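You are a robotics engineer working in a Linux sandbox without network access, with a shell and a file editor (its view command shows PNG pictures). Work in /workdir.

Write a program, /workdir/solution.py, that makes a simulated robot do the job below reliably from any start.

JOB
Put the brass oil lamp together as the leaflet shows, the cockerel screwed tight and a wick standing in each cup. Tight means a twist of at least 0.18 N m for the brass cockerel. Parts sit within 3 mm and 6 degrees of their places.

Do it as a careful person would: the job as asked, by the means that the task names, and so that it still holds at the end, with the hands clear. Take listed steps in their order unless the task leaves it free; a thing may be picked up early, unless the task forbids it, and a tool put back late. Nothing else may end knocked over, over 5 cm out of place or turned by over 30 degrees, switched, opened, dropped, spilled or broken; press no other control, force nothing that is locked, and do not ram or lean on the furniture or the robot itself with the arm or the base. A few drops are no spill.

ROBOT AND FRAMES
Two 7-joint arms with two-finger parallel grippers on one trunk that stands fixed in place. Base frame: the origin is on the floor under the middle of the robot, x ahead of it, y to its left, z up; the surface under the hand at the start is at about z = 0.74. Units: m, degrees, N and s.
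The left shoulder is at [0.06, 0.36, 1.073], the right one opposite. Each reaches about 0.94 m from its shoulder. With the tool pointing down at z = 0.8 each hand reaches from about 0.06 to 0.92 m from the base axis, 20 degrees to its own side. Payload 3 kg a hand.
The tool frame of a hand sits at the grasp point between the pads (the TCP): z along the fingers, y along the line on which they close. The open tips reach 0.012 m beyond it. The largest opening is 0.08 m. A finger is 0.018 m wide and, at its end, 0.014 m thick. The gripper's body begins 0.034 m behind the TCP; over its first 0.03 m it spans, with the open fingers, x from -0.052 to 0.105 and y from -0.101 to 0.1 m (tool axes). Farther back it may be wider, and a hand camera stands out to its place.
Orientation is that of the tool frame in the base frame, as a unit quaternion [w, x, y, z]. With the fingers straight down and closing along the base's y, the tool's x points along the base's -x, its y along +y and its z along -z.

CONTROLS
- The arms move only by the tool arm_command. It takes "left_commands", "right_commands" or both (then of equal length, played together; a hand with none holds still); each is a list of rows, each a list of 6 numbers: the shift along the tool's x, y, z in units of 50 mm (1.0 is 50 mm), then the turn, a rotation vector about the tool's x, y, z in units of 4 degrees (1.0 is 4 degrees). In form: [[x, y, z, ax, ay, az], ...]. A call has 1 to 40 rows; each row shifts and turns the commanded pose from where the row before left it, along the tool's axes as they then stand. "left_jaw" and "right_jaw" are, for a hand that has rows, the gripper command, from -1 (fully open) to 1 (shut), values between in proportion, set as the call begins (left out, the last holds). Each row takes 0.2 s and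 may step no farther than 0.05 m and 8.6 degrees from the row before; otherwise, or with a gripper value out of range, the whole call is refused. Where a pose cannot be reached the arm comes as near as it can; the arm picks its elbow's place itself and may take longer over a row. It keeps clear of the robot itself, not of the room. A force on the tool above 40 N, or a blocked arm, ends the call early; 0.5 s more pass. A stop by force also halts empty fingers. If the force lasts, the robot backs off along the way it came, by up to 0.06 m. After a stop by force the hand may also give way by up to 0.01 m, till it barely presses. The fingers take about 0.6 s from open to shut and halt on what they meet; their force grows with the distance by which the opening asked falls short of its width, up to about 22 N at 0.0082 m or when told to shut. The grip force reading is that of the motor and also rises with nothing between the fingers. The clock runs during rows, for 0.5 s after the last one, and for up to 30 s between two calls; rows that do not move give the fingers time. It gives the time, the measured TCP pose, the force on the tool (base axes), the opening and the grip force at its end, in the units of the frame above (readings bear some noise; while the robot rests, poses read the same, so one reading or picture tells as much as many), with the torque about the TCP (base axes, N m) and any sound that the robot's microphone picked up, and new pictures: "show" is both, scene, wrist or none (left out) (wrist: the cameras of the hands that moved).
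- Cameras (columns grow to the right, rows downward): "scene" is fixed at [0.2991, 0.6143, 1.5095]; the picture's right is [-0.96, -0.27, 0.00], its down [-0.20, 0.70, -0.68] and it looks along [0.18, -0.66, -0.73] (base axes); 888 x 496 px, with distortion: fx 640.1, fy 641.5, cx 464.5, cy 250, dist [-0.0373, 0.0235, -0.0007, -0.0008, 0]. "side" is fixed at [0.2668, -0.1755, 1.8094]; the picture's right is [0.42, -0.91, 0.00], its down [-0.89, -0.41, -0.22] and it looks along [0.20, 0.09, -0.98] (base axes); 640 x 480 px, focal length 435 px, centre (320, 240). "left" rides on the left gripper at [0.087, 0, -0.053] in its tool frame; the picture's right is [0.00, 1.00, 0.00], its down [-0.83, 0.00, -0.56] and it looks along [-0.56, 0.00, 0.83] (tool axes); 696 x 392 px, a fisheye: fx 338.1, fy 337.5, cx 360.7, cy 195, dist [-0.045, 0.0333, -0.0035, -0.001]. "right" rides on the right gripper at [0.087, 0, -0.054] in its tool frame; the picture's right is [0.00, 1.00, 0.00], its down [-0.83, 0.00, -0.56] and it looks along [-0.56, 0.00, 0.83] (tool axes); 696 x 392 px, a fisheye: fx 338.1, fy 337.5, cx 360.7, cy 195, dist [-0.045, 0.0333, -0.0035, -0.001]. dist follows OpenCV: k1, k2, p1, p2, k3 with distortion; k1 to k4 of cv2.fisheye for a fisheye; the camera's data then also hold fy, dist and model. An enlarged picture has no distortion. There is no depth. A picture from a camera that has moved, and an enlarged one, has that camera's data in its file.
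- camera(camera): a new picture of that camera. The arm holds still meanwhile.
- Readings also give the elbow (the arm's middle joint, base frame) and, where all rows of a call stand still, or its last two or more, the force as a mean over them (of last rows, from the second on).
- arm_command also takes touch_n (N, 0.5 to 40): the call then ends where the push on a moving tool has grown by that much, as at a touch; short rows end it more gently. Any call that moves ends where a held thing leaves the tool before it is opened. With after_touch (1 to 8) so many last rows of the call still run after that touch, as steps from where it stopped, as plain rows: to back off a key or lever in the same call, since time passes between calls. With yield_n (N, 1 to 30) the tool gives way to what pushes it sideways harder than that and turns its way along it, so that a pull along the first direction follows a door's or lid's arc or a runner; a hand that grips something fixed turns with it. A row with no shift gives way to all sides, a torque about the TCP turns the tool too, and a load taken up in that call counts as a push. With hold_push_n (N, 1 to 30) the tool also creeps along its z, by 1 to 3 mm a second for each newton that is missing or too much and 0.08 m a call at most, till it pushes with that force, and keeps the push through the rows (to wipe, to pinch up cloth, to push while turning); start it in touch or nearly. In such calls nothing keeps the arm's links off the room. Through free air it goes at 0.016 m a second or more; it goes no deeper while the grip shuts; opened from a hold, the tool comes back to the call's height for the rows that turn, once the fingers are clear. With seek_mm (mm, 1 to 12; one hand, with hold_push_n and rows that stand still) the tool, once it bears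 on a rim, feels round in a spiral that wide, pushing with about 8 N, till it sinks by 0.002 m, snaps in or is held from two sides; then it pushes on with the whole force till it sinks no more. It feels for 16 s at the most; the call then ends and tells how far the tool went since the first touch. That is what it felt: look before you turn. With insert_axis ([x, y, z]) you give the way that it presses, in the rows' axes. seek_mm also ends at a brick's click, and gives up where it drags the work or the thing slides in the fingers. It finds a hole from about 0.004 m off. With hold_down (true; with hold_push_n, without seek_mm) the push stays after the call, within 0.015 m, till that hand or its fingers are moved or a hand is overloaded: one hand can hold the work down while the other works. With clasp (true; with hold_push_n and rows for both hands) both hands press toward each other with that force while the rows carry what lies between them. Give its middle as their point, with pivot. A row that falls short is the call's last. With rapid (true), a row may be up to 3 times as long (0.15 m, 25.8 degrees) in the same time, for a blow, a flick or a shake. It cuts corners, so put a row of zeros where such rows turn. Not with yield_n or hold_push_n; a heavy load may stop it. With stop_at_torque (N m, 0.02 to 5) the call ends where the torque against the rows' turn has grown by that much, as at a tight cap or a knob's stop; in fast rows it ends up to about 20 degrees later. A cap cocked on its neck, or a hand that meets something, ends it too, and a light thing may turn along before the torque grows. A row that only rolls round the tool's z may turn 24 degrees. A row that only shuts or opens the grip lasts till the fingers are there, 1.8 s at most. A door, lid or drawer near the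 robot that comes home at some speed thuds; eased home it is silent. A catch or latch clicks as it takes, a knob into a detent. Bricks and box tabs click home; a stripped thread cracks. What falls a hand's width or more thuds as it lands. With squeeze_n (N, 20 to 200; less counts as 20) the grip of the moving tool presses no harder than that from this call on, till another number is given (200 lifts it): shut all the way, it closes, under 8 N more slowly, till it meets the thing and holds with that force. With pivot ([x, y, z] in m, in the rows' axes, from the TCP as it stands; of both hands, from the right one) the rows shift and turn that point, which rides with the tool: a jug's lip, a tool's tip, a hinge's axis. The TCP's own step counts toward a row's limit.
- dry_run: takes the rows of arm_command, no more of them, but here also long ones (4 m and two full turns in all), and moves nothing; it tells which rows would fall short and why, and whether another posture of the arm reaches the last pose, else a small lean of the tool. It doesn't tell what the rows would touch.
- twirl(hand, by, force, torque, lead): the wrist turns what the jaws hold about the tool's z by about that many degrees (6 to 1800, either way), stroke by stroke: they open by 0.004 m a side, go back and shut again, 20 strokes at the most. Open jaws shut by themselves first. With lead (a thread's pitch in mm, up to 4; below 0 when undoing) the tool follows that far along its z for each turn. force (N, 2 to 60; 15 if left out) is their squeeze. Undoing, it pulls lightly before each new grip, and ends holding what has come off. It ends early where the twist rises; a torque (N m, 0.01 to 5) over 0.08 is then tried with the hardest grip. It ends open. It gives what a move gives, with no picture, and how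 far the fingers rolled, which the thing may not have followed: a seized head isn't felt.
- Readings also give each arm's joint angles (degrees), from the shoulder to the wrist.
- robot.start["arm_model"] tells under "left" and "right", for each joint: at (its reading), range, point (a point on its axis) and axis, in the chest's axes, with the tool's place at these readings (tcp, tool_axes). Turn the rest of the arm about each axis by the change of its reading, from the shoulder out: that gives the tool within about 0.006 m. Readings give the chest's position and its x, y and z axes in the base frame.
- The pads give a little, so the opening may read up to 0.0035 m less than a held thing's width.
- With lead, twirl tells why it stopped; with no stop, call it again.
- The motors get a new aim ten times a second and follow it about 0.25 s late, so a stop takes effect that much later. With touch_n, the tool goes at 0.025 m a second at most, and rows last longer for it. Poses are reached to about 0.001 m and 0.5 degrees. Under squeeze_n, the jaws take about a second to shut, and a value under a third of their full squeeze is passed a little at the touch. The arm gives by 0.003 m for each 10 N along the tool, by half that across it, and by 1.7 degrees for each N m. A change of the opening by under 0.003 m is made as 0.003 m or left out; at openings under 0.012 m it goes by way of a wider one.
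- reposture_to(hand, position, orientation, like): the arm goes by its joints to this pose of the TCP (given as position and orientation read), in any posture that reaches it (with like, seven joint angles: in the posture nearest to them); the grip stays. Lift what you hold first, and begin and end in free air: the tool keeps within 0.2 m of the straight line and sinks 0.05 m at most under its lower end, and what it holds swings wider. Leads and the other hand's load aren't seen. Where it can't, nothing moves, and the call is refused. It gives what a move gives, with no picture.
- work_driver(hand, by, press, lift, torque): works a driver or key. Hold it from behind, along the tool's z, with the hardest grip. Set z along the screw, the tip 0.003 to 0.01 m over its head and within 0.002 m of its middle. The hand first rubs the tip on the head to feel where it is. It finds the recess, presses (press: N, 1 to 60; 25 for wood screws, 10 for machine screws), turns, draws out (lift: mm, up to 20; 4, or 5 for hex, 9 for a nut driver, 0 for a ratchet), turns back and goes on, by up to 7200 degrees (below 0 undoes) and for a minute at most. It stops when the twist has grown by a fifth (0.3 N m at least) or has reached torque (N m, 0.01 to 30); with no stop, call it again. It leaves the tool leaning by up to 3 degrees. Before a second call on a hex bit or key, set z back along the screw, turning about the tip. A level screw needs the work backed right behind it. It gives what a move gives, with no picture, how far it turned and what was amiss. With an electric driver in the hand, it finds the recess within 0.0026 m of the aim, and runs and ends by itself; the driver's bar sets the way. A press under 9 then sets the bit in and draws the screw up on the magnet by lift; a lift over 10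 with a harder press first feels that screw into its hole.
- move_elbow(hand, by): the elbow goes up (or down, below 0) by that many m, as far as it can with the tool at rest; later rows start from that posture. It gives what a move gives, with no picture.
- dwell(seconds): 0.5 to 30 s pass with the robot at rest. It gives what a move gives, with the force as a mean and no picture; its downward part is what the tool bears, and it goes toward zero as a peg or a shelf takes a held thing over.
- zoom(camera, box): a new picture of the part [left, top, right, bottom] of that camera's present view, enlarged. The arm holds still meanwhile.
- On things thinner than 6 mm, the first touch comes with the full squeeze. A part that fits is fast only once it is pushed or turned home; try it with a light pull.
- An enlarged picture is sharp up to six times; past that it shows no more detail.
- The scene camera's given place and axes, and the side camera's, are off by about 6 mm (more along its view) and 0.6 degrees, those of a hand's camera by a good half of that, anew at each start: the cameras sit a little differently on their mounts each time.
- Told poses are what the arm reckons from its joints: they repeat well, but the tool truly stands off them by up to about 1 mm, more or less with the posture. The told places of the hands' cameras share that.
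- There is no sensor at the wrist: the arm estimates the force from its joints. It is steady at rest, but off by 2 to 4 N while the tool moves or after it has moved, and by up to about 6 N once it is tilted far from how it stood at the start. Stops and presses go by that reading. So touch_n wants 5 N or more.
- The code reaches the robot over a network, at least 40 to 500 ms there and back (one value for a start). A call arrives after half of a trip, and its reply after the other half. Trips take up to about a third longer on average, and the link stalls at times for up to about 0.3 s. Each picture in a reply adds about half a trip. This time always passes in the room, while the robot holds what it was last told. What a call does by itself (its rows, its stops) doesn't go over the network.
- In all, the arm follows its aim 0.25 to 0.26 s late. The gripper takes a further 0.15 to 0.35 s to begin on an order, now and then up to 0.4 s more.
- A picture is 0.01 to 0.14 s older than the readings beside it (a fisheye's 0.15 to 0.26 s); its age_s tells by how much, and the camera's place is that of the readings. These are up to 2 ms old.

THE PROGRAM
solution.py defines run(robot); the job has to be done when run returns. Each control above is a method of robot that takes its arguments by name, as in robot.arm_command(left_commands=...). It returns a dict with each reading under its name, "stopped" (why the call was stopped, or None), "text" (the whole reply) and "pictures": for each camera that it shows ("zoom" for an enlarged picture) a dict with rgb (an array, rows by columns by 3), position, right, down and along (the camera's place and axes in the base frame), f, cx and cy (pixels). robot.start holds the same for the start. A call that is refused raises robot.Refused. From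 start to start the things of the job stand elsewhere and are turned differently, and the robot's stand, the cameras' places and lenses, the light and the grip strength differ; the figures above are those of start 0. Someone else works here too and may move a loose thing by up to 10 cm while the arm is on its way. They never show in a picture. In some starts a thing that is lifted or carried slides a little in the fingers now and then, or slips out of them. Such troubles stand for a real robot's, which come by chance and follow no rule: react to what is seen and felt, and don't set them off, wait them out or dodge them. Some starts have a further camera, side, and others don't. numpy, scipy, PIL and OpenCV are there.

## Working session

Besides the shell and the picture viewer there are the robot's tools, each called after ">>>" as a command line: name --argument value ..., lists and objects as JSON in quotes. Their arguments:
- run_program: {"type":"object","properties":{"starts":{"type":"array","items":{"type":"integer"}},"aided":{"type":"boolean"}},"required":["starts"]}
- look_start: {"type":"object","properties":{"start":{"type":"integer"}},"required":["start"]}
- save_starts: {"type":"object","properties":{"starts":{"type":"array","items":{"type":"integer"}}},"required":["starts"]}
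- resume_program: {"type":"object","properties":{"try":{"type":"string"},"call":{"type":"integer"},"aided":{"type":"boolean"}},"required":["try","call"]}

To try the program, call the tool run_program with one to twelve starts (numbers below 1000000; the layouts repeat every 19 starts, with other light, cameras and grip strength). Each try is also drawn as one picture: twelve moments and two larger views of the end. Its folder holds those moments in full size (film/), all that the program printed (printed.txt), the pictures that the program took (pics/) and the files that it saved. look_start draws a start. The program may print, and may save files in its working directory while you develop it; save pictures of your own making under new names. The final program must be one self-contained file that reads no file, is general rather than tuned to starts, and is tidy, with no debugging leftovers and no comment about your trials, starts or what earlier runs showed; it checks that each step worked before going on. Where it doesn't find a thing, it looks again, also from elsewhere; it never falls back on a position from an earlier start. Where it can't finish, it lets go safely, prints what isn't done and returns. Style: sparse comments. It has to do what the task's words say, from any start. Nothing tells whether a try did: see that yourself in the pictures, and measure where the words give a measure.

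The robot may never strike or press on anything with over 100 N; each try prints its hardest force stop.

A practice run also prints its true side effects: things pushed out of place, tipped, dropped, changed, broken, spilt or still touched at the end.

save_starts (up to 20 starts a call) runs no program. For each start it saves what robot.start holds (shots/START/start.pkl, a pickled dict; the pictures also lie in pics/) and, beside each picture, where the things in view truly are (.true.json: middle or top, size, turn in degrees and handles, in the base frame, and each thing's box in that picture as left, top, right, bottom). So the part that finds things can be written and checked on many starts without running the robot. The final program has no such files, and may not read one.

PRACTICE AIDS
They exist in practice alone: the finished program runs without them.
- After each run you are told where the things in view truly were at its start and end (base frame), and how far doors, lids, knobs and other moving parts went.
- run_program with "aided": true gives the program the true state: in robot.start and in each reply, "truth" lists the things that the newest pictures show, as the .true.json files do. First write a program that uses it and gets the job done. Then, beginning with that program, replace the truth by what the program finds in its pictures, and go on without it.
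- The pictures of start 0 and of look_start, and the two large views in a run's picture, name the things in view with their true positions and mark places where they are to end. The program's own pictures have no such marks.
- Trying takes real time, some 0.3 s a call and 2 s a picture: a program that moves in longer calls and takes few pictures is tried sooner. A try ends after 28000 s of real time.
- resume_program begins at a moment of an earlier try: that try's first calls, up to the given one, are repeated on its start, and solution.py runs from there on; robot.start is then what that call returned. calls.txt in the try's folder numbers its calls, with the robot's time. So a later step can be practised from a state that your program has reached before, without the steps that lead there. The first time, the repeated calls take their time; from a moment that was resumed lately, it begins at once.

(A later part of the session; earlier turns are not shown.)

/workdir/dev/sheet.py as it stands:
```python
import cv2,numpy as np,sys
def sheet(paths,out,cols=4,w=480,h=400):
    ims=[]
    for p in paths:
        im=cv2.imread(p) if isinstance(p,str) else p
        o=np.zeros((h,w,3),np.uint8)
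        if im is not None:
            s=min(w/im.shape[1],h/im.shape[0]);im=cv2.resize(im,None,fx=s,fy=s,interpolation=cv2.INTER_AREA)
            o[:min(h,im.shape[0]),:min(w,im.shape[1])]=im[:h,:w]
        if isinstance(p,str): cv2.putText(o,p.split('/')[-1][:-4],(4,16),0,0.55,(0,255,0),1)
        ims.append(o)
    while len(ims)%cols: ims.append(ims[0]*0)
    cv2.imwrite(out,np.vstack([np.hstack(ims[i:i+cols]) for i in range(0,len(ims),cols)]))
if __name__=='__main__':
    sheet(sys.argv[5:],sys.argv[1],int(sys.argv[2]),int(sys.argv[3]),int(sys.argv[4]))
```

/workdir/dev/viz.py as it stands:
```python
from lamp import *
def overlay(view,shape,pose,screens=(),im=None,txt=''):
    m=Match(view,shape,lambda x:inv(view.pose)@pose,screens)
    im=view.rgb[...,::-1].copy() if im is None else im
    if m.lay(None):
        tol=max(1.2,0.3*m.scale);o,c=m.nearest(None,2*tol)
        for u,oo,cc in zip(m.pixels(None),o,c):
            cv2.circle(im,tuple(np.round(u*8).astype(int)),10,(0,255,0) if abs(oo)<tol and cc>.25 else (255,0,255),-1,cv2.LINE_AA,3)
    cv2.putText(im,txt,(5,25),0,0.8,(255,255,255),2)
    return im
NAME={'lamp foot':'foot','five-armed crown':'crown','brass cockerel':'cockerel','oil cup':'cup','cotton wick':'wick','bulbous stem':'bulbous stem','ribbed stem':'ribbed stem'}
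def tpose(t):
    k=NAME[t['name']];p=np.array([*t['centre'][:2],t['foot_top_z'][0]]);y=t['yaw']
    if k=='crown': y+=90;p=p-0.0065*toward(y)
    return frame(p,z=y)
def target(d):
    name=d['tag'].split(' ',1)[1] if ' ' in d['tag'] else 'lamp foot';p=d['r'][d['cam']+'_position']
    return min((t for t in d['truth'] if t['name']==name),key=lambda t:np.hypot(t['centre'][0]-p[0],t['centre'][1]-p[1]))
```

>>> run_program --starts '[100,101,102,103,104,105,106,107]' --aided true

```text
start 100: the program ran to its end; ended at 1081 s after 680 calls; force stops 0; side effects: none; picture: runs/021_start100/film.png
truly, at the start (base frame, m): lamp foot middle [0.569, 0.098, 0.831], turned 88.0 degrees; bulbous stem middle [0.363, 0.355, 0.768], turned 88.0 degrees; five-armed crown middle [0.517, 0.307, 0.751], turned -170.0 degrees; ribbed stem middle [0.392, 0.114, 0.761], turned 136.0 degrees; oil cup middle [0.394, -0.22, 0.751], turned -114.0 degrees; cotton wick middle [0.449, 0.041, 0.757], turned -101.0 degrees; oil cup middle [0.76, -0.15, 0.751], turned -103.0 degrees; cotton wick middle [0.687, -0.087, 0.757], turned -18.0 degrees; oil cup middle [0.648, -0.236, 0.751], turned 137.0 degrees; cotton wick middle [0.343, -0.034, 0.757], turned 143.0 degrees; oil cup middle [0.516, -0.166, 0.751], turned -174.0 degrees; cotton wick middle [0.698, -0.17, 0.757], turned -116.0 degrees; oil cup middle [0.414, -0.079, 0.751], turned 81.0 degrees; cotton wick middle [0.577, -0.137, 0.757], turned -86.0 degrees; brass cockerel middle [0.439, 0.176, 0.774], turned -77.0 degrees; biscuit middle [0.509, -0.339, 0.756], turned -90.0 degrees
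truly, at the end (base frame, m): lamp foot middle [0.57, 0.097, 0.831], turned 88.0 degrees; bulbous stem middle [0.569, 0.097, 0.818], turned 69.0 degrees; five-armed crown middle [0.573, 0.091, 0.857], turned -150.0 degrees; ribbed stem middle [0.57, 0.097, 0.889], turned -151.0 degrees; oil cup middle [0.509, 0.124, 0.856], turned -48.0 degrees; cotton wick middle [0.577, 0.162, 0.873], turned 180.0 degrees; oil cup middle [0.525, 0.048, 0.856], turned -70.0 degrees; cotton wick middle [0.603, 0.041, 0.873], turned 103.0 degrees; oil cup middle [0.577, 0.162, 0.856], turned 115.0 degrees; cotton wick middle [0.51, 0.125, 0.873], turned -167.0 degrees; oil cup middle [0.634, 0.111, 0.856], turned 167.0 degrees; cotton wick middle [0.525, 0.048, 0.873], turned -106.0 degrees; oil cup middle [0.603, 0.04, 0.856], turned -16.0 degrees; cotton wick middle [0.633, 0.11, 0.873], turned 120.0 degrees; brass cockerel middle [0.569, 0.098, 0.944], turned -47.0 degrees; red box inner wall middle [0.351, -0.62, 0.741], turned to 0.0 degrees (shut 90.0, open 0.0)
truly, parts that move: red box inner wall turns from 90 (shut) to 0 (open) degrees: 0 at the start, 0 to 0 on the way, 0 at the end
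Setback: the crown has moved.
Setback: dev drop cup.
Setback: dev drop wick.
Setback: dev drop wick.
DONE 680 calls 1081.2 s

start 101: the program ran to its end; ended at 874 s after 557 calls; force stops 0; side effects: none; picture: runs/021_start101/film.png
truly, at the start (base frame, m): lamp foot middle [0.556, 0.042, 0.831], turned 92.0 degrees; bulbous stem middle [0.416, 0.197, 0.768], turned -128.0 degrees; five-armed crown middle [0.642, 0.279, 0.751], turned -4.0 degrees; ribbed stem middle [0.402, -0.101, 0.761], turned 62.0 degrees; oil cup middle [0.594, -0.083, 0.751], turned 58.0 degrees; cotton wick middle [0.709, -0.083, 0.757], turned -72.0 degrees; oil cup middle [0.632, 0.154, 0.751], turned 89.0 degrees; cotton wick middle [0.347, -0.276, 0.757], turned -101.0 degrees; oil cup middle [0.419, -0.253, 0.751], turned -116.0 degrees; cotton wick middle [0.704, -0.252, 0.757], turned 70.0 degrees; oil cup middle [0.507, -0.158, 0.751], turned 156.0 degrees; cotton wick middle [0.653, -0.119, 0.757], turned -20.0 degrees; oil cup middle [0.631, -0.213, 0.751], turned 63.0 degrees; cotton wick middle [0.719, 0.109, 0.757], turned 135.0 degrees; brass cockerel middle [0.359, 0.32, 0.774], turned 69.0 degrees; fudge middle [0.591, -0.389, 0.758], turned -6.0 degrees
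truly, at the end (base frame, m): lamp foot middle [0.554, 0.041, 0.831], turned 91.0 degrees; bulbous stem middle [0.554, 0.041, 0.818], turned -134.0 degrees; five-armed crown middle [0.555, 0.048, 0.857], turned -7.0 degrees; ribbed stem middle [0.554, 0.041, 0.889], turned 87.0 degrees; oil cup middle [0.509, -0.006, 0.856], turned -16.0 degrees; cotton wick middle [0.586, -0.017, 0.873], turned -12.0 degrees; oil cup middle [0.619, 0.053, 0.856], turned 10.0 degrees; cotton wick middle [0.562, 0.106, 0.873], turned -64.0 degrees; oil cup middle [0.495, 0.07, 0.856], turned -51.0 degrees; cotton wick middle [0.509, -0.006, 0.873], turned 163.0 degrees; oil cup middle [0.563, 0.106, 0.856], turned 73.0 degrees; cotton wick middle [0.495, 0.07, 0.873], turned -51.0 degrees; oil cup middle [0.586, -0.016, 0.856], turned -164.0 degrees; cotton wick middle [0.619, 0.052, 0.873], turned 131.0 degrees; brass cockerel middle [0.554, 0.041, 0.944], turned 113.0 degrees; red box left front ear middle [0.407, -0.563, 0.741], turned to -0.0 degrees (shut 90.0, open 0.0)
truly, parts that move: red box left front ear turns from 90 (shut) to 0 (open) degrees: -0 at the start, -0 to -0 on the way, -0 at the end
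Setback: the crown has moved.
Setback: the cup does not go down.
DONE 557 calls 874.5 s

start 102: the program ran to its end; ended at 1547 s after 612 calls; force stops 0; side effects: none; picture: runs/021_start102/film.png
truly, at the start (base frame, m): lamp foot middle [0.662, -0.006, 0.831], turned 95.0 degrees; bulbous stem middle [0.569, -0.159, 0.768], turned -127.0 degrees; five-armed crown middle [0.685, 0.219, 0.751], turned 164.0 degrees; ribbed stem middle [0.541, -0.086, 0.761], turned 81.0 degrees; oil cup middle [0.803, -0.034, 0.751], turned -177.0 degrees; cotton wick middle [0.685, -0.214, 0.757], turned -88.0 degrees; oil cup middle [0.697, -0.136, 0.751], turned 169.0 degrees; cotton wick middle [0.54, -0.03, 0.757], turned 119.0 degrees; oil cup middle [0.781, 0.071, 0.751], turned -143.0 degrees; cotton wick middle [0.753, -0.125, 0.757], turned -15.0 degrees; oil cup middle [0.457, -0.29, 0.751], turned -114.0 degrees; cotton wick middle [0.447, -0.125, 0.757], turned -84.0 degrees; oil cup middle [0.715, -0.299, 0.751], turned 150.0 degrees; cotton wick middle [0.438, -0.175, 0.757], turned 112.0 degrees; brass cockerel middle [0.448, -0.022, 0.774], turned -35.0 degrees; biscuit middle [0.609, -0.439, 0.756], turned -90.0 degrees
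truly, at the end (base frame, m): lamp foot middle [0.632, 0.028, 0.831], turned 96.0 degrees; bulbous stem middle [0.632, 0.028, 0.818], turned -106.0 degrees; five-armed crown middle [0.626, 0.029, 0.857], turned 88.0 degrees; ribbed stem middle [0.632, 0.028, 0.889], turned -107.0 degrees; oil cup middle [0.451, 0.067, 0.753], turned 109.0 degrees; cotton wick middle [0.685, -0.214, 0.757], turned -88.0 degrees; oil cup middle [0.697, -0.136, 0.751], turned 169.0 degrees; cotton wick middle [0.54, -0.03, 0.757], turned 119.0 degrees; oil cup middle [0.781, 0.071, 0.751], turned -143.0 degrees; cotton wick middle [0.753, -0.125, 0.757], turned -15.0 degrees; oil cup middle [0.457, -0.29, 0.751], turned -114.0 degrees; cotton wick middle [0.447, -0.125, 0.757], turned -84.0 degrees; oil cup middle [0.715, -0.299, 0.751], turned 150.0 degrees; cotton wick middle [0.438, -0.175, 0.757], turned 112.0 degrees; brass cockerel middle [0.448, 0.044, 0.762], turned -13.0 degrees; sieve disc middle [0.555, 0.38, 0.752], turned 90.0 degrees
truly, parts that move: red box left front ear turns from 90 (shut) to 0 (open) degrees: -0 at the start, -0 to -0 on the way, -0 at the end
Setback: stopped in row 4 (left hand): the held thing left the tool; the commanded pose is now the measured one.
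Setback: dev drop ribbed stem.
Setback: stopped in row 4 (left hand): the held thing left the tool; the commanded pose is now the measured one.
Setback: the cup is not where it was seen.
Setback: the cup is not where it was seen.
Setback: the cup is not where it was seen.
Setback: the cup is not where it was seen.
Setback: the cup is not where it was seen.
^^^^^^^^^^^^^^^^^^^^^^^^^^^^^
SystemExit: too many setbacks

FAILED 612 calls 1546.4 s

start 103: the program ran to its end; ended at 1850 s after 953 calls; force stops 0; side effects: none; picture: runs/021_start103/film.png
truly, at the start (base frame, m): lamp foot middle [0.682, -0.021, 0.831], turned 6.0 degrees; bulbous stem middle [0.476, 0.209, 0.768], turned 32.0 degrees; five-armed crown middle [0.667, 0.198, 0.751], turned 34.0 degrees; ribbed stem middle [0.461, -0.054, 0.761], turned -97.0 degrees; oil cup middle [0.532, -0.092, 0.751], turned 60.0 degrees; cotton wick middle [0.631, -0.125, 0.757], turned -83.0 degrees; oil cup middle [0.631, -0.185, 0.751], turned 110.0 degrees; cotton wick middle [0.708, -0.319, 0.757], turned -7.0 degrees; oil cup middle [0.431, 0.1, 0.751], turned -153.0 degrees; cotton wick middle [0.554, -0.34, 0.757], turned 177.0 degrees; oil cup middle [0.546, -0.013, 0.751], turned 174.0 degrees; cotton wick middle [0.687, -0.139, 0.757], turned 76.0 degrees; oil cup middle [0.785, -0.222, 0.751], turned -168.0 degrees; cotton wick middle [0.398, -0.314, 0.757], turned 42.0 degrees; brass cockerel middle [0.414, 0.322, 0.774], turned 18.0 degrees; biscuit middle [0.559, -0.439, 0.756], turned -90.0 degrees
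truly, at the end (base frame, m): lamp foot middle [0.681, -0.021, 0.831], turned 6.0 degrees; bulbous stem middle [0.681, -0.021, 0.818], turned 22.0 degrees; five-armed crown middle [0.679, -0.015, 0.857], turned 17.0 degrees; ribbed stem middle [0.681, -0.021, 0.889], turned -164.0 degrees; oil cup middle [0.733, -0.061, 0.856], turned 128.0 degrees; cotton wick middle [0.661, -0.085, 0.873], turned -83.0 degrees; oil cup middle [0.735, 0.017, 0.856], turned -144.0 degrees; cotton wick middle [0.734, -0.06, 0.873], turned 152.0 degrees; oil cup middle [0.662, 0.041, 0.856], turned -166.0 degrees; cotton wick middle [0.736, 0.017, 0.873], turned 169.0 degrees; oil cup middle [0.615, -0.02, 0.856], turned -125.0 degrees; cotton wick middle [0.615, -0.02, 0.873], turned 18.0 degrees; oil cup middle [0.66, -0.084, 0.856], turned -127.0 degrees; cotton wick middle [0.661, 0.042, 0.873], turned 59.0 degrees; brass cockerel middle [0.681, -0.02, 0.944], turned -49.0 degrees; red box left front ear middle [0.457, -0.613, 0.741], turned to -0.0 degrees (shut 90.0, open 0.0)
truly, parts that move: red box left front ear turns from 90 (shut) to 0 (open) degrees: -0 at the start, -0 to -0 on the way, -0 at the end
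Setback: stopped in row 4 (left hand): the held thing left the tool; the commanded pose is now the measured one.
Setback: dev drop ribbed stem.
Setback: the ribbed stem does not go down.
Setback: stopped in row 4 (left hand): the held thing left the tool; the commanded pose is now the measured one.
Setback: stopped in row 4 (left hand): the held thing left the tool; the commanded pose is now the measured one.
Setback: dev drop cup.
Setback: dev drop cup.
Setback: the cup does not go down.
DONE 953 calls 1850.3 s

start 104: the program ran to its end; ended at 1677 s after 973 calls; force stops 0; side effects: none; picture: runs/021_start104/film.png
truly, at the start (base frame, m): lamp foot middle [0.752, 0.021, 0.831], turned 170.0 degrees; bulbous stem middle [0.665, 0.156, 0.768], turned -8.0 degrees; five-armed crown middle [0.765, 0.306, 0.751], turned -179.0 degrees; ribbed stem middle [0.495, 0.28, 0.761], turned 159.0 degrees; oil cup middle [0.63, 0.239, 0.751], turned -172.0 degrees; cotton wick middle [0.693, -0.102, 0.757], turned -173.0 degrees; oil cup middle [0.783, -0.111, 0.751], turned 149.0 degrees; cotton wick middle [0.539, -0.047, 0.757], turned 167.0 degrees; oil cup middle [0.474, 0.156, 0.751], turned -49.0 degrees; cotton wick middle [0.751, -0.196, 0.757], turned -131.0 degrees; oil cup middle [0.469, 0.067, 0.751], turned -114.0 degrees; cotton wick middle [0.76, 0.194, 0.757], turned 47.0 degrees; oil cup middle [0.511, -0.116, 0.751], turned 169.0 degrees; cotton wick middle [0.572, -0.21, 0.757], turned 93.0 degrees; brass cockerel middle [0.638, 0.338, 0.774], turned 0.0 degrees; biscuit middle [0.609, -0.339, 0.756], turned -90.0 degrees
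truly, at the end (base frame, m): lamp foot middle [0.662, 0.029, 0.831], turned 169.0 degrees; bulbous stem middle [0.663, 0.029, 0.818], turned -163.0 degrees; five-armed crown middle [0.667, 0.026, 0.857], turned -126.0 degrees; ribbed stem middle [0.662, 0.029, 0.889], turned 147.0 degrees; oil cup middle [0.596, 0.029, 0.856], turned -137.0 degrees; cotton wick middle [0.715, -0.008, 0.873], turned -88.0 degrees; oil cup middle [0.642, -0.034, 0.856], turned 176.0 degrees; cotton wick middle [0.643, 0.092, 0.873], turned 110.0 degrees; oil cup middle [0.715, 0.068, 0.856], turned -149.0 degrees; cotton wick middle [0.642, -0.034, 0.873], turned -14.0 degrees; oil cup middle [0.715, -0.009, 0.856], turned -46.0 degrees; cotton wick middle [0.715, 0.067, 0.873], turned -56.0 degrees; oil cup middle [0.643, 0.092, 0.856], turned -180.0 degrees; cotton wick middle [0.598, 0.03, 0.873], turned 162.0 degrees; brass cockerel middle [0.662, 0.03, 0.944], turned -47.0 degrees; red box inner wall middle [0.451, -0.62, 0.741], turned to 0.0 degrees (shut 90.0, open 0.0)
truly, parts that move: red box left front ear turns from 90 (shut) to 0 (open) degrees: -0 at the start, -0 to -0 on the way, -0 at the end; red box inner wall turns from 90 (shut) to 0 (open) degrees: 0 at the start, 0 to 0 on the way, 0 at the end
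Setback: dev drop bulbous stem.
Setback: stopped in row 4 (left hand): the held thing left the tool; the commanded pose is now the measured one.
Setback: dev drop wick.
Setback: dev drop wick.
Setback: dev drop wick.
Setback: the left arm fell short.
Setback: the wick does not go down.
Setback: the wick does not go down.
Setback: the left arm fell short.
Setback: dev drop wick.
DONE 973 calls 1677.1 s

start 105: the program ran to its end; ended at 1492 s after 855 calls; force stops 0; side effects: none; picture: runs/021_start105/film.png
truly, at the start (base frame, m): lamp foot middle [0.637, 0.024, 0.831], turned 87.0 degrees; bulbous stem middle [0.497, -0.093, 0.768], turned 149.0 degrees; five-armed crown middle [0.673, 0.238, 0.751], turned -27.0 degrees; ribbed stem middle [0.532, 0.238, 0.761], turned -150.0 degrees; oil cup middle [0.506, -0.25, 0.751], turned -150.0 degrees; cotton wick middle [0.773, -0.156, 0.757], turned -160.0 degrees; oil cup middle [0.446, 0.069, 0.751], turned -62.0 degrees; cotton wick middle [0.495, -0.182, 0.757], turned -115.0 degrees; oil cup middle [0.833, 0.007, 0.751], turned 4.0 degrees; cotton wick middle [0.516, 0.006, 0.757], turned -164.0 degrees; oil cup middle [0.839, -0.075, 0.751], turned 144.0 degrees; cotton wick middle [0.798, 0.06, 0.757], turned 44.0 degrees; oil cup middle [0.623, -0.095, 0.751], turned 160.0 degrees; cotton wick middle [0.563, -0.212, 0.757], turned -98.0 degrees; brass cockerel middle [0.472, 0.378, 0.774], turned 156.0 degrees; biscuit middle [0.609, -0.389, 0.756], turned -90.0 degrees
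truly, at the end (base frame, m): lamp foot middle [0.6, 0.029, 0.831], turned 86.0 degrees; bulbous stem middle [0.599, 0.029, 0.818], turned 159.0 degrees; five-armed crown middle [0.6, 0.035, 0.857], turned -7.0 degrees; ribbed stem middle [0.6, 0.029, 0.889], turned -156.0 degrees; oil cup middle [0.608, 0.095, 0.856], turned -142.0 degrees; cotton wick middle [0.63, -0.029, 0.873], turned -87.0 degrees; oil cup middle [0.664, 0.041, 0.856], turned -175.0 degrees; cotton wick middle [0.54, 0.057, 0.873], turned -65.0 degrees; oil cup middle [0.631, -0.029, 0.856], turned 75.0 degrees; cotton wick middle [0.664, 0.041, 0.873], turned 72.0 degrees; oil cup middle [0.555, -0.019, 0.856], turned -82.0 degrees; cotton wick middle [0.608, 0.094, 0.873], turned 21.0 degrees; oil cup middle [0.539, 0.057, 0.856], turned 170.0 degrees; cotton wick middle [0.554, -0.02, 0.873], turned -36.0 degrees; brass cockerel middle [0.6, 0.029, 0.944], turned 141.0 degrees; red box inner wall middle [0.451, -0.67, 0.741], turned to 0.0 degrees (shut 90.0, open 0.0)
truly, parts that move: red box inner wall turns from 90 (shut) to 0 (open) degrees: 0 at the start, 0 to 0 on the way, 0 at the end; red box left front ear turns from 90 (shut) to 0 (open) degrees: -0 at the start, -0 to -0 on the way, -0 at the end
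Setback: dev drop ribbed stem.
Setback: the ribbed stem has moved.
Setback: dev drop cup.
Setback: the cup is not where it was seen.
Setback: the cup is not where it was seen.
Setback: stopped in row 4 (right hand): the held thing left the tool; the commanded pose is now the measured one.
DONE 855 calls 1491.8 s

start 106: the program ran to its end; ended at 1551 s after 923 calls; force stops 0; side effects: none; picture: runs/021_start106/film.png
truly, at the start (base frame, m): lamp foot middle [0.639, 0.124, 0.831], turned 88.0 degrees; bulbous stem middle [0.572, -0.013, 0.768], turned -17.0 degrees; five-armed crown middle [0.606, 0.32, 0.751], turned -167.0 degrees; ribbed stem middle [0.481, 0.188, 0.761], turned -163.0 degrees; oil cup middle [0.701, -0.016, 0.751], turned -167.0 degrees; cotton wick middle [0.704, -0.186, 0.757], turned -64.0 degrees; oil cup middle [0.513, 0.085, 0.751], turned 67.0 degrees; cotton wick middle [0.441, -0.009, 0.757], turned -96.0 degrees; oil cup middle [0.772, -0.167, 0.751], turned -104.0 degrees; cotton wick middle [0.681, -0.069, 0.757], turned 162.0 degrees; oil cup middle [0.778, 0.044, 0.751], turned -168.0 degrees; cotton wick middle [0.62, -0.22, 0.757], turned 0.0 degrees; oil cup middle [0.606, -0.118, 0.751], turned -65.0 degrees; cotton wick middle [0.806, -0.071, 0.757], turned 13.0 degrees; brass cockerel middle [0.764, 0.168, 0.774], turned 82.0 degrees; biscuit middle [0.609, -0.339, 0.756], turned -90.0 degrees
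truly, at the end (base frame, m): lamp foot middle [0.639, 0.125, 0.831], turned 88.0 degrees; bulbous stem middle [0.639, 0.125, 0.818], turned 131.0 degrees; five-armed crown middle [0.643, 0.12, 0.857], turned -150.0 degrees; ribbed stem middle [0.64, 0.125, 0.889], turned -167.0 degrees; oil cup middle [0.673, 0.069, 0.856], turned -107.0 degrees; cotton wick middle [0.673, 0.068, 0.873], turned 87.0 degrees; oil cup middle [0.595, 0.077, 0.856], turned 69.0 degrees; cotton wick middle [0.704, 0.14, 0.873], turned 145.0 degrees; oil cup middle [0.58, 0.152, 0.856], turned -113.0 degrees; cotton wick middle [0.58, 0.151, 0.873], turned -115.0 degrees; oil cup middle [0.648, 0.191, 0.856], turned 129.0 degrees; cotton wick middle [0.648, 0.191, 0.873], turned -23.0 degrees; oil cup middle [0.704, 0.139, 0.856], turned 158.0 degrees; cotton wick middle [0.595, 0.076, 0.873], turned 13.0 degrees; brass cockerel middle [0.64, 0.125, 0.944], turned 138.0 degrees; red box inner wall middle [0.451, -0.62, 0.741], turned to 0.0 degrees (shut 90.0, open 0.0)
truly, parts that move: red box left front ear turns from 90 (shut) to 0 (open) degrees: -0 at the start, -0 to -0 on the way, -0 at the end; red box inner wall turns from 90 (shut) to 0 (open) degrees: 0 at the start, 0 to 0 on the way, 0 at the end
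Setback: dev drop bulbous stem.
Setback: dev drop cockerel.
Setback: dev drop wick.
Setback: dev drop wick.
DONE 923 calls 1550.7 s

start 107: the program ran to its end; ended at 1071 s after 679 calls; force stops 0; side effects: none; picture: runs/021_start107/film.png
truly, at the start (base frame, m): lamp foot middle [0.575, -0.02, 0.831], turned 18.0 degrees; bulbous stem middle [0.402, 0.17, 0.768], turned -91.0 degrees; five-armed crown middle [0.622, 0.234, 0.751], turned -96.0 degrees; ribbed stem middle [0.503, 0.232, 0.761], turned -125.0 degrees; oil cup middle [0.432, 0.077, 0.751], turned -123.0 degrees; cotton wick middle [0.674, -0.333, 0.757], turned -136.0 degrees; oil cup middle [0.408, -0.06, 0.751], turned -10.0 degrees; cotton wick middle [0.409, -0.114, 0.757], turned 116.0 degrees; oil cup middle [0.703, 0.034, 0.751], turned -16.0 degrees; cotton wick middle [0.727, -0.222, 0.757], turned -118.0 degrees; oil cup middle [0.483, -0.299, 0.751], turned 79.0 degrees; cotton wick middle [0.674, -0.136, 0.757], turned -140.0 degrees; oil cup middle [0.659, -0.194, 0.751], turned 122.0 degrees; cotton wick middle [0.715, -0.103, 0.757], turned 107.0 degrees; brass cockerel middle [0.466, 0.169, 0.774], turned 50.0 degrees; pittu tube middle [0.685, 0.38, 0.802], turned 90.0 degrees
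truly, at the end (base frame, m): lamp foot middle [0.575, -0.02, 0.831], turned 18.0 degrees; bulbous stem middle [0.575, -0.021, 0.818], turned -111.0 degrees; five-armed crown middle [0.579, -0.015, 0.857], turned -30.0 degrees; ribbed stem middle [0.575, -0.021, 0.889], turned -126.0 degrees; oil cup middle [0.639, -0.034, 0.856], turned 2.0 degrees; cotton wick middle [0.609, 0.036, 0.873], turned 120.0 degrees; oil cup middle [0.516, -0.048, 0.856], turned -47.0 degrees; cotton wick middle [0.533, 0.028, 0.873], turned 113.0 degrees; oil cup middle [0.532, 0.028, 0.856], turned 71.0 degrees; cotton wick middle [0.516, -0.048, 0.873], turned -138.0 degrees; oil cup middle [0.608, 0.036, 0.856], turned 49.0 degrees; cotton wick middle [0.582, -0.088, 0.873], turned -134.0 degrees; oil cup middle [0.582, -0.087, 0.856], turned 152.0 degrees; cotton wick middle [0.64, -0.035, 0.873], turned -176.0 degrees; brass cockerel middle [0.575, -0.021, 0.944], turned 122.0 degrees; red box left front ear middle [0.457, -0.613, 0.741], turned to -0.0 degrees (shut 90.0, open 0.0)
truly, parts that move: red box left front ear turns from 90 (shut) to 0 (open) degrees: -0 at the start, -0 to -0 on the way, -0 at the end
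Setback: dev drop cockerel.
Setback: dev drop cup.
Setback: the cup has moved.
Setback: dev drop wick.
DONE 679 calls 1071.1 s
```

```bash
cd /workdir; for s in 102 103 104 105; do grep -B3 -A3 'SETBACK stopped in row' runs/021_start$s/log.txt | grep -E 'grasp|take|arm |TRUTH' | cut -c1-150; echo; done; grep -E 'take |SETBACK|TRUTH|find_loose|close_look|unblock|draw_out' runs/021_start102/log.txt | sed -n '/^\[3[0-9][0-9] /,$p' | cut -c1-170 | head -40
```

```text
[101 204s]    grasp -> gap 0.0277 off(-0.4 0.2 -0.3) grip 25.3 0.1s
[102 206s]    arm left {} [0.6876, 0.2254, 0.8601] F [-0.1, 0.2, -1.0] Mz -0.01 gap 0.0 the held thing left the tool; the comman  
[110 216s]    TRUTH new five-armed crown [0.689, 0.218, 0.751] tilt 0 [0.74, 0.762]
[205 377s]    grasp -> gap 0.0078 off(0.7 0.3 -0.1) grip 25.0 0.1s
[206 378s]    arm left {} [0.4251, -0.0064, 0.8861] F [-0.3, 1.1, -1.5] Mz -0.17 gap 0.0 the held thing left the tool; the comman  
[213 387s]    TRUTH new oil cup [0.451, 0.067, 0.753] tilt 15 [0.735, 0.771]
[213 387s]    TRUTH new brass cockerel [0.448, 0.044, 0.762] tilt 75 [0.739, 0.785]

[92 168s]    grasp -> gap 0.026 off(-0.0 0.3 0.3) grip 37.2 0.1s
[93 170s]    arm left {} [0.4615, -0.0522, 0.8722] F [1.0, 0.3, 0.3] Mz 0.01 gap 0.0 the held thing left the tool; the comman  
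[100 180s]    TRUTH new ribbed stem [0.455, -0.055, 0.761] tilt 0 [0.74, 0.782]
[314 559s]    grasp -> gap 0.0078 off(-0.0 0.4 -0.5) grip 36.6 0.1s
[315 560s]    arm left {} [0.4148, 0.3213, 0.89] F [0.5, -0.6, 0.4] Mz -0.15 gap 0.0 the held thing left the tool; the comman  
[323 571s]    TRUTH new brass cockerel [0.41, 0.381, 0.75] tilt 102 [0.728, 0.773]
[364 683s]    grasp -> gap 0.0296 off(-0.2 -0.0 0.0) grip 36.6 0.1s
[365 684s]    arm left {} [0.3905, 0.4234, 0.8253] F [1.3, 0.2, -1.8] Mz -0.23 gap 0.0 the held thing left the tool; the comman  
[374 700s]    TRUTH new brass cockerel [0.413, 0.403, 0.75] tilt 102 [0.728, 0.773]

[207 407s]    grasp -> gap 0.0276 off(-0.2 0.4 0.1) grip 39.9 0.1s
[208 408s]    arm left {} [0.4483, -0.024, 0.8946] F [0.1, -0.4, -0.4] Mz -0.18 gap 0.0 the held thing left the tool; the comman  
[216 418s]    TRUTH new bulbous stem [0.444, -0.024, 0.768] tilt 0 [0.74, 0.796]

[661 1184s]    grasp -> gap 0.0427 off(-0.2 -0.3 0.0) grip 36.7 0.1s
[662 1185s]    arm right {} [0.8281, -0.115, 0.8487] F [0.7, 0.9, -0.6] Mz 0.01 gap 0.027 the held thing left the tool; the comman  
[670 1197s]    TRUTH new oil cup [0.756, -0.108, 0.751] tilt 180 [0.74, 0.762]

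[302 619s]    TRUTH new ribbed stem [0.51, -0.089, 0.753] tilt 90 [0.735, 0.771]
[321 649s]    close_look -> ribbed stem r0.02 from 1.00/96 (0.510,-0.088) 0.69/90 err(1.3 -0.3 5.0) tilt90 2.8s
[326 662s]    close_look -> cockerel r0.02 from 0.38/102 (0.455,0.041) 0.38/102 err(6.3 -3.4 1.0) tilt75 20.9s
[326 662s]    find_loose -> missing [] wic:1.08(0.438,-0.177) cup:1.08(0.716,-0.302) wic:1.06(0.447,-0.127) wic:1.06(0.540,-0.031) cup:1.05(0.457,-0.292) wic:1.04(0.685,-
[328 662s] take ribbed stem left ease 0.40 (0.517 -0.088 0.757 y-165 t24) -> place None (0.515 -0.095 0.757 y-225 t24)
[331 691s]    close_look -> ribbed stem r0.012 from 0.69/90 (0.511,-0.089) 0.72/90 err(1.4 0.5 5.0) tilt90 1.0s
[339 705s]    TRUTH new ribbed stem [0.486, -0.064, 0.846] tilt 90 [0.828, 0.864]
[364 750s]    close_look -> ribbed stem r0.02 from 1.00/90 (0.510,-0.089) 0.61/90 err(0.7 -0.7 5.0) tilt90 3.2s
[369 763s]    close_look -> cockerel r0.02 from 0.38/102 (0.454,0.041) None err(6.3 -3.4 1.0) tilt75 23.6s
[372 791s]    close_look -> cockerel r0.02 from 0.38/102 (0.454,0.041) None err(6.3 -3.4 1.0) tilt75 23.4s
[375 821s]    close_look -> cockerel r0.02 from 0.38/102 (0.454,0.041) 0.46/75 err(-0.3 -1.7 1.0) tilt75 21.6s
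[375 821s]    find_loose -> missing [] cup:1.09(0.698,-0.137) wic:1.09(0.446,-0.126) cup:1.07(0.781,0.070) wic:1.06(0.685,-0.216) wic:1.04(0.438,-0.176) cup:1.04(0.714,-0
[378 846s] take ribbed stem right ease 1.08 (0.517 -0.098 0.757 y-45 t50) -> place None (0.511 -0.092 0.772 y-255 t-40)
[382 856s]    close_look -> ribbed stem r0.012 from 0.61/90 (0.510,-0.090) 0.72/90 err(1.5 -0.8 5.0) tilt90 1.2s
[396 884s]    TRUTH new ribbed stem [0.51, -0.087, 0.761] tilt 0 [0.74, 0.782]
[414 911s]    close_look -> cockerel r0.02 from 0.46/75 (0.448,0.042) 0.45/75 err(-0.6 -1.7 1.0) tilt75 21.5s
[414 911s]    find_loose -> missing [] cup:1.07(0.697,-0.137) wic:1.07(0.438,-0.177) cup:1.06(0.457,-0.292) wic:1.05(0.447,-0.127) wic:1.05(0.685,-0.215) cup:1.04(0.781,0
[416 911s] take ribbed stem left ease 1.20 (0.510 -0.089 0.773 y15 t-0) -> place 3 (0.632 0.028 0.901 y-71 t-0)
[419 938s]    close_look -> ribbed stem r0.012 from 1.01/0 (0.510,-0.089) 0.90/0 err(-1.0 0.3 0.0) tilt0 0.1s
[435 960s] take cup left ease 0.62 (0.451 0.062 0.759 y75 t44) -> place None (0.540 -0.120 0.759 y-150 t44)
[438 971s]    close_look -> cup r0.012 from 0.95/0 (0.451,0.062) None err(-0.2 -5.2 5.0) tilt15 4.2s
[438 971s] SETBACK the cup is not where it was seen
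[464 1013s]    close_look -> cockerel r0.02 from 0.45/75 (0.447,0.042) None err(-0.6 -1.7 1.0) tilt75 22.6s
[468 1041s]    close_look -> cockerel r0.02 from 0.45/75 (0.447,0.042) None err(-0.6 -1.7 1.0) tilt75 24.3s
[471 1071s]    close_look -> cockerel r0.02 from 0.45/75 (0.447,0.042) 0.45/75 err(-0.5 -1.0 1.0) tilt75 24.1s
[471 1071s]    find_loose -> missing [] cup:1.08(0.716,-0.302) cup:1.07(0.781,0.070) wic:1.06(0.438,-0.178) wic:1.06(0.686,-0.216) wic:1.05(0.540,-0.030) wic:1.04(0.447,-
[474 1104s] take cup right ease 0.55 (0.451 0.061 0.759 y60 t-28) -> place None (0.510 -0.090 0.759 y30 t-28)
[478 1112s]    close_look -> cup r0.012 from 0.86/0 (0.451,0.061) None err(-0.1 -6.0 5.0) tilt15 3.9s
[478 1112s] SETBACK the cup is not where it was seen
[503 1153s]    close_look -> cockerel r0.02 from 0.45/75 (0.447,0.043) None err(-0.5 -1.0 1.0) tilt75 23.7s
[507 1182s]    close_look -> cockerel r0.02 from 0.45/75 (0.447,0.043) None err(-0.5 -1.0 1.0) tilt75 23.6s
[510 1211s]    close_look -> cockerel r0.02 from 0.45/75 (0.447,0.043) 0.39/75 err(0.4 -1.7 1.0) tilt75 23.1s
[510 1211s]    find_loose -> missing [] wic:1.10(0.438,-0.176) cup:1.09(0.697,-0.137) wic:1.08(0.685,-0.215) wic:1.08(0.447,-0.127) wic:1.07(0.540,-0.030) cup:1.06(0.781,
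[512 1211s] take cup left ease 0.69 (0.450 0.063 0.759 y-255 t44) -> place None (0.540 -0.120 0.759 y-150 t44)
[515 1252s]    close_look -> cup r0.012 from 0.78/0 (0.450,0.063) None err(-1.2 -4.1 5.0) tilt15 4.0s
[515 1252s] SETBACK the cup is not where it was seen
[539 1292s]    close_look -> cockerel r0.02 from 0.39/75 (0.448,0.042) None err(0.4 -1.7 1.0) tilt75 23.0s
[543 1321s]    close_look -> cockerel r0.02 from 0.39/75 (0.448,0.042) None err(0.4 -1.7 1.0) tilt75 23.8s
[546 1350s]    close_look -> cockerel r0.02 from 0.39/75 (0.448,0.042) 0.46/75 err(-1.5 -0.9 1.0) tilt75 23.6s
[546 1350s]    find_loose -> missing [] wic:1.10(0.438,-0.177) cup:1.08(0.697,-0.137) cup:1.08(0.457,-0.292) cup:1.06(0.716,-0.302) wic:1.05(0.540,-0.031) cup:1.04(0.782,
```

```bash
cd /workdir; OMP_NUM_THREADS=1 python3 dev/show.py 021_start102 375:cock 438:cup 468:cock 478:cup 515:cup 471:cock
```

```text
(no output)
```

View /workdir/dev/a.jpg

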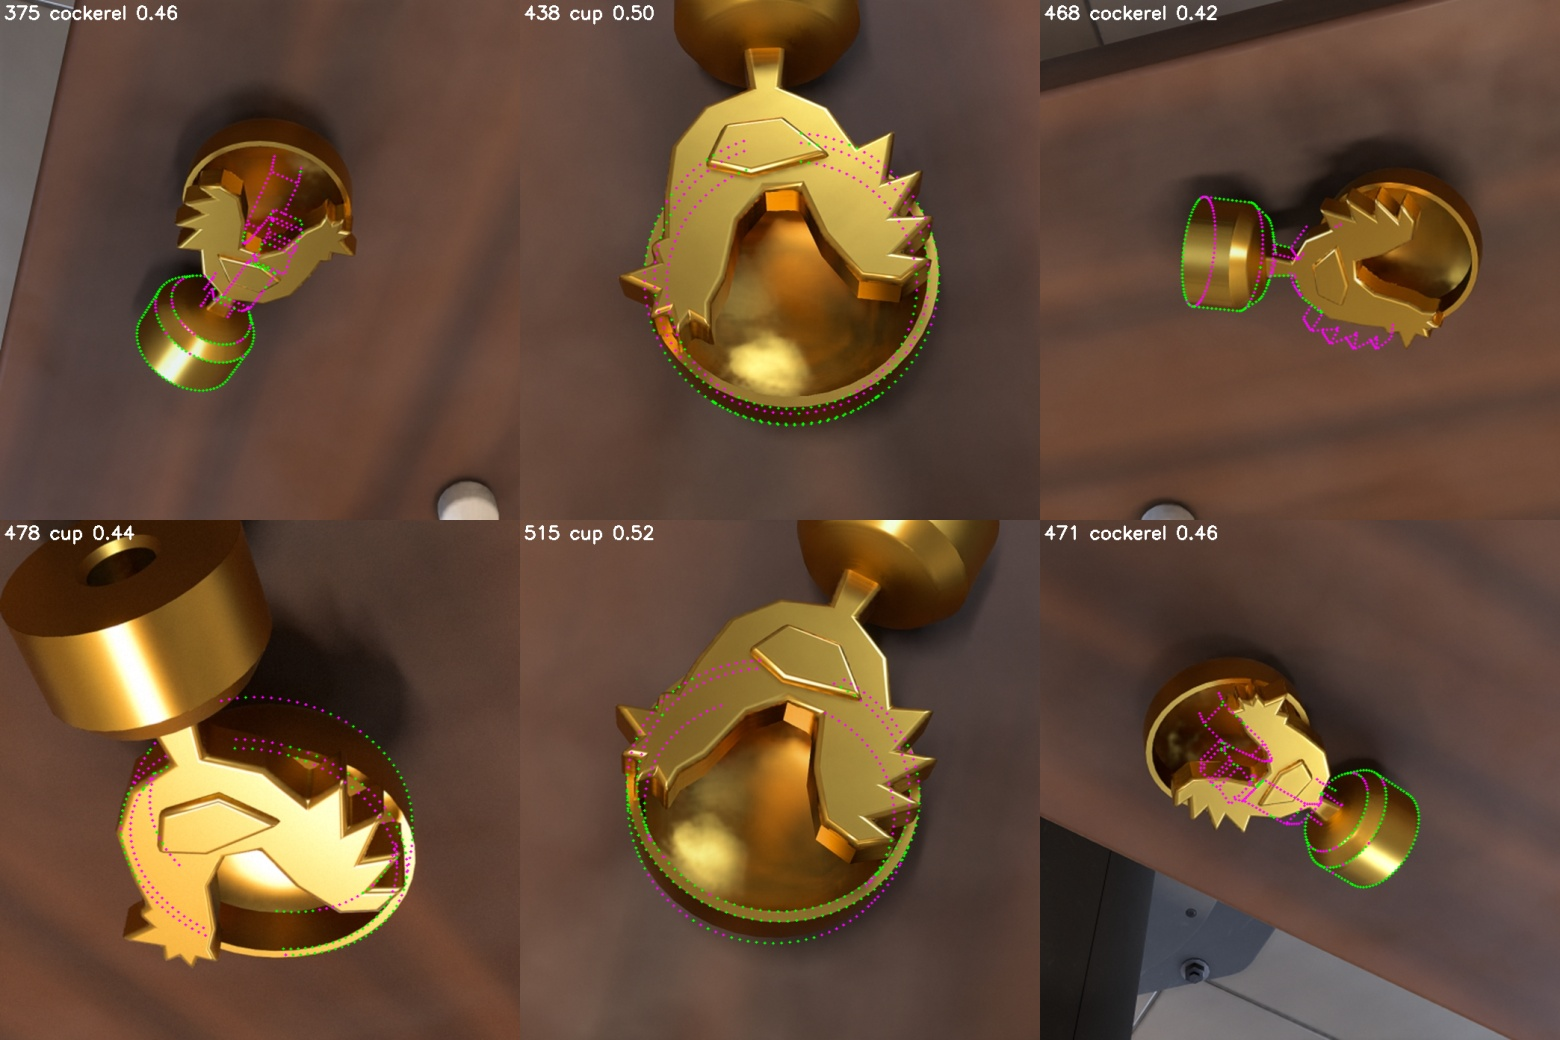

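```bash
cd /workdir; sed -n '/^class Match/,$p' src/c_vision.py; cat dev/closebench.py | head -40
```

```text
class Match:
    """A shape's edges laid over one picture. `place(x)` is the shape's pose as the camera sees it."""

    def __init__(self, view, shape, place, screens=()):
        self.view, self.shape, self.place = view, shape, place
        self.screens = placed(screens, inv(view.pose))

    def lay(self, x):
        back = inv(self.place(x))
        points, ways = visible_edges(self.shape, back[:3, 3], placed(self.screens, back))
        pixels = self.pixels(x, points)
        along = unit(self.pixels(x, points + 1e-4 * ways) - pixels)
        shown = self.view.shows(pixels)
        self.points, self.normals = points[shown], along[shown, ::-1] * [1, -1]
        self.scale = self.view.focal[0] / 1000 / norm(carry(self.place(x), points.mean(0))) if len(points) else 1
        return len(self.points) >= 20

    def pixels(self, x, points=None):
        return self.view.lens(carry(self.place(x), self.points if points is None else points))

    def sweep(self, trials, blur_mm):
        """How well the edges lie for each of the trial values."""
        shrink = max(1.0, blur_mm * self.scale / 1.5)
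        field = cv2.resize(self.view.slopes[..., :2], None, fx=1 / shrink, fy=1 / shrink, interpolation=cv2.INTER_AREA)
        field = cv2.GaussianBlur(field, (0, 0), blur_mm * self.scale / shrink)
        every = max(1, len(self.points) // 250)
        poses = np.array([self.place(trial) for trial in trials])
        pixels = self.view.lens(self.points[::every] @ poses[:, :3, :3].transpose(0, 2, 1) + poses[:, None, :3, 3])
        return (sample(field, (pixels + 0.5) / shrink - 0.5) * doubled(self.normals[::every])).sum(2).mean(1)

    def nearest(self, x, reach):
        """For each point, how far along its normal the best edge lies (pixels), and how clear that edge is."""
        steps = np.arange(-int(reach) - 2, int(reach) + 3)
        seen = sample(self.view.slopes, self.pixels(x)[:, None] + steps[:, None] * self.normals[:, None])
        clear = (seen[..., :2] * doubled(self.normals)[:, None]).sum(2)[:, 1:-1]
        before, steep, after = seen[:, :-2, 2], seen[:, 1:-1, 2], seen[:, 2:, 2]
        clear = np.where((steep > before) & (steep >= after), np.maximum(clear, 0), 0)
        offsets = steps[1:-1] + (after - before) / np.maximum(2 * (2 * steep - before - after), 1e-6)
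        best = np.arange(len(seen)), np.argmax(clear / (1 + (steps[1:-1] / reach) ** 2), 1)
        return np.where(clear[best] > 0, offsets[best], 0), clear[best]

    def score(self, x):
        tolerance = max(1.2, 0.3 * self.scale)
        offsets, clear = self.nearest(x, 2 * tolerance)
        return float(np.mean((np.abs(offsets) < tolerance) * np.minimum(clear / 0.5, 1)))


def refine(matches, x, spread, reaches_mm=(1.5, 1.0, 0.7, 0.5, 0.4, 0.4)):
    """Least-squares fit of x to the matches; `spread` is how far each value may be expected to be from zero."""
    x, spread = np.array(x, float), np.array(spread, float)
    for i, reach_mm in enumerate(reaches_mm):
        if i % 3 == 0 and not all([match.lay(x) for match in matches]):
            return x, 0.0
        rows, misses, weights = [], [], []
        for match in matches:
            reach = max(2.0, reach_mm * match.scale)
            offsets, clear = match.nearest(x, reach)
            base = match.pixels(x)
            rows.append(np.array([((match.pixels(x + d) - base) * match.normals).sum(1)
                                  for d in np.diag(spread * 1e-3)]).T * 1e3 / reach)
            misses.append(offsets / reach)
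            weights.append(clear ** 2)
        rows, misses, weights = np.vstack(rows), np.concatenate(misses), np.concatenate(weights)
        step = np.zeros(len(x))
        for _ in range(4):
            w = weights / (1 + (2.5 * (misses - rows @ step)) ** 2)
            step = np.linalg.solve(rows.T * w @ rows + np.eye(len(x)), rows.T * w @ misses - x / spread)
        x += step * spread
    return x, min(match.score(x) for match in matches)


def locate(view, shape, pose_of, spread, search, screens=(), blur_mm=0.8):
    """Fits pose_of(x), starting from the best of a grid (`search`: a list of values for each of the first x)."""
    to_camera = inv(view.pose)
    match = Match(view, shape, lambda x: to_camera @ pose_of(x), screens)
    x = np.zeros(len(spread))
    if not match.lay(x):
        return pose_of(x), 0.0
    trials = np.array([[*values, *x[len(values):]] for values in itertools.product(*search)])
    x, score = refine([match], trials[np.argmax(match.sweep(trials, blur_mm))], spread)
    return pose_of(x), score


def span(half, step):
    return np.arange(-round(half / step), round(half / step) + 1) * step


from show import *
import re,time,lamp
def cases():
    out=[]
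    for f in sorted(glob.glob('/workdir/runs/01[5-9]_start*/log.txt')):
        run=f.split('/')[-2];FF=fits(run);seen=set()
        for l in open(f):
            m=re.match(r'\[(\d+) .*close_look -> ([a-z ]+) r([\d.]+) from [\d.]+/(\d+) \(([-\d.]+),([-\d.]+)\) (\S+) err\(([-\d. ]+)\) tilt(\d+)',l)
            if not m: continue
            n,kind,r=int(m[1]),m[2],float(m[3]);C=[F for F in FF if F[0]==n]
            if not C: continue
            best=max(C,key=lambda F:F[2]);at=np.array([float(m[5]),float(m[6])])
            e=np.array(m[8].split(),float)[:2]/1000
            if m[7]=='None': true=at-e
            else:
                sh=inv(SHAPES[kind][0][1]);own=best[3]@best[7][0][1]@sh;true=carry(own,HEIGHT[kind]/2*UP)[:2]-e if kind!='crown' else own[:2,3]-e
            tilt=int(m[9]);d=norm(true-at)
            if tilt==0 and d<.025 and (r<.015 and n%7): continue
            key=(kind,round(at[0],2),round(at[1],2),r);k=sum(1 for s in seen if s[:4]==key);seen.add(key+(n,))
            if k<3: out.append((run,n,kind,r,at,true,tilt if d<.035 else -1,int(m[4]),C[0]))
    return out
def one(c):
    run,n,kind,r,at,true,tilt,l0,F=c
    view,_,_,screens=unpack(run,F)
    rest=min([UPRIGHT]+FALLEN[kind],key=lambda T:abs(lean(T)-l0))
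    t=time.process_time();p=any_way(view,Part(kind,frame((*at,TABLE)),rest),r*REACH,screens)
    return run[9:],n,kind,r,tilt,round(lean(p.rest)),p.strength,norm(p.pose[:2,3]-true)*1000,time.process_time()-t
REACH=1
if __name__=='__main__':
    from multiprocessing import Pool
    import collections
    C=[c for c in cases() if len(sys.argv)<2 or any(c[2].startswith(a) for a in sys.argv[1:])];D=collections.defaultdict(list)
    with Pool(2) as P:
        for run,n,kind,r,tilt,l,s,d,t in P.imap(one,C): D[kind[:4],tilt].append((s,f"{s:.2f}"[1:]+(f"/{l}" if l!=tilt and tilt>=0 else '')+(f"!{d:.0f}mm[{run}:{n}]" if d>3 and tilt>=0 else ''),t))
    for k in sorted(D): print(k,'%.1fs'%np.mean([v[2] for v in D[k]]),*[v[1] for v in sorted(D[k])][(-6 if k[1]<0 else 0):][:16])
```

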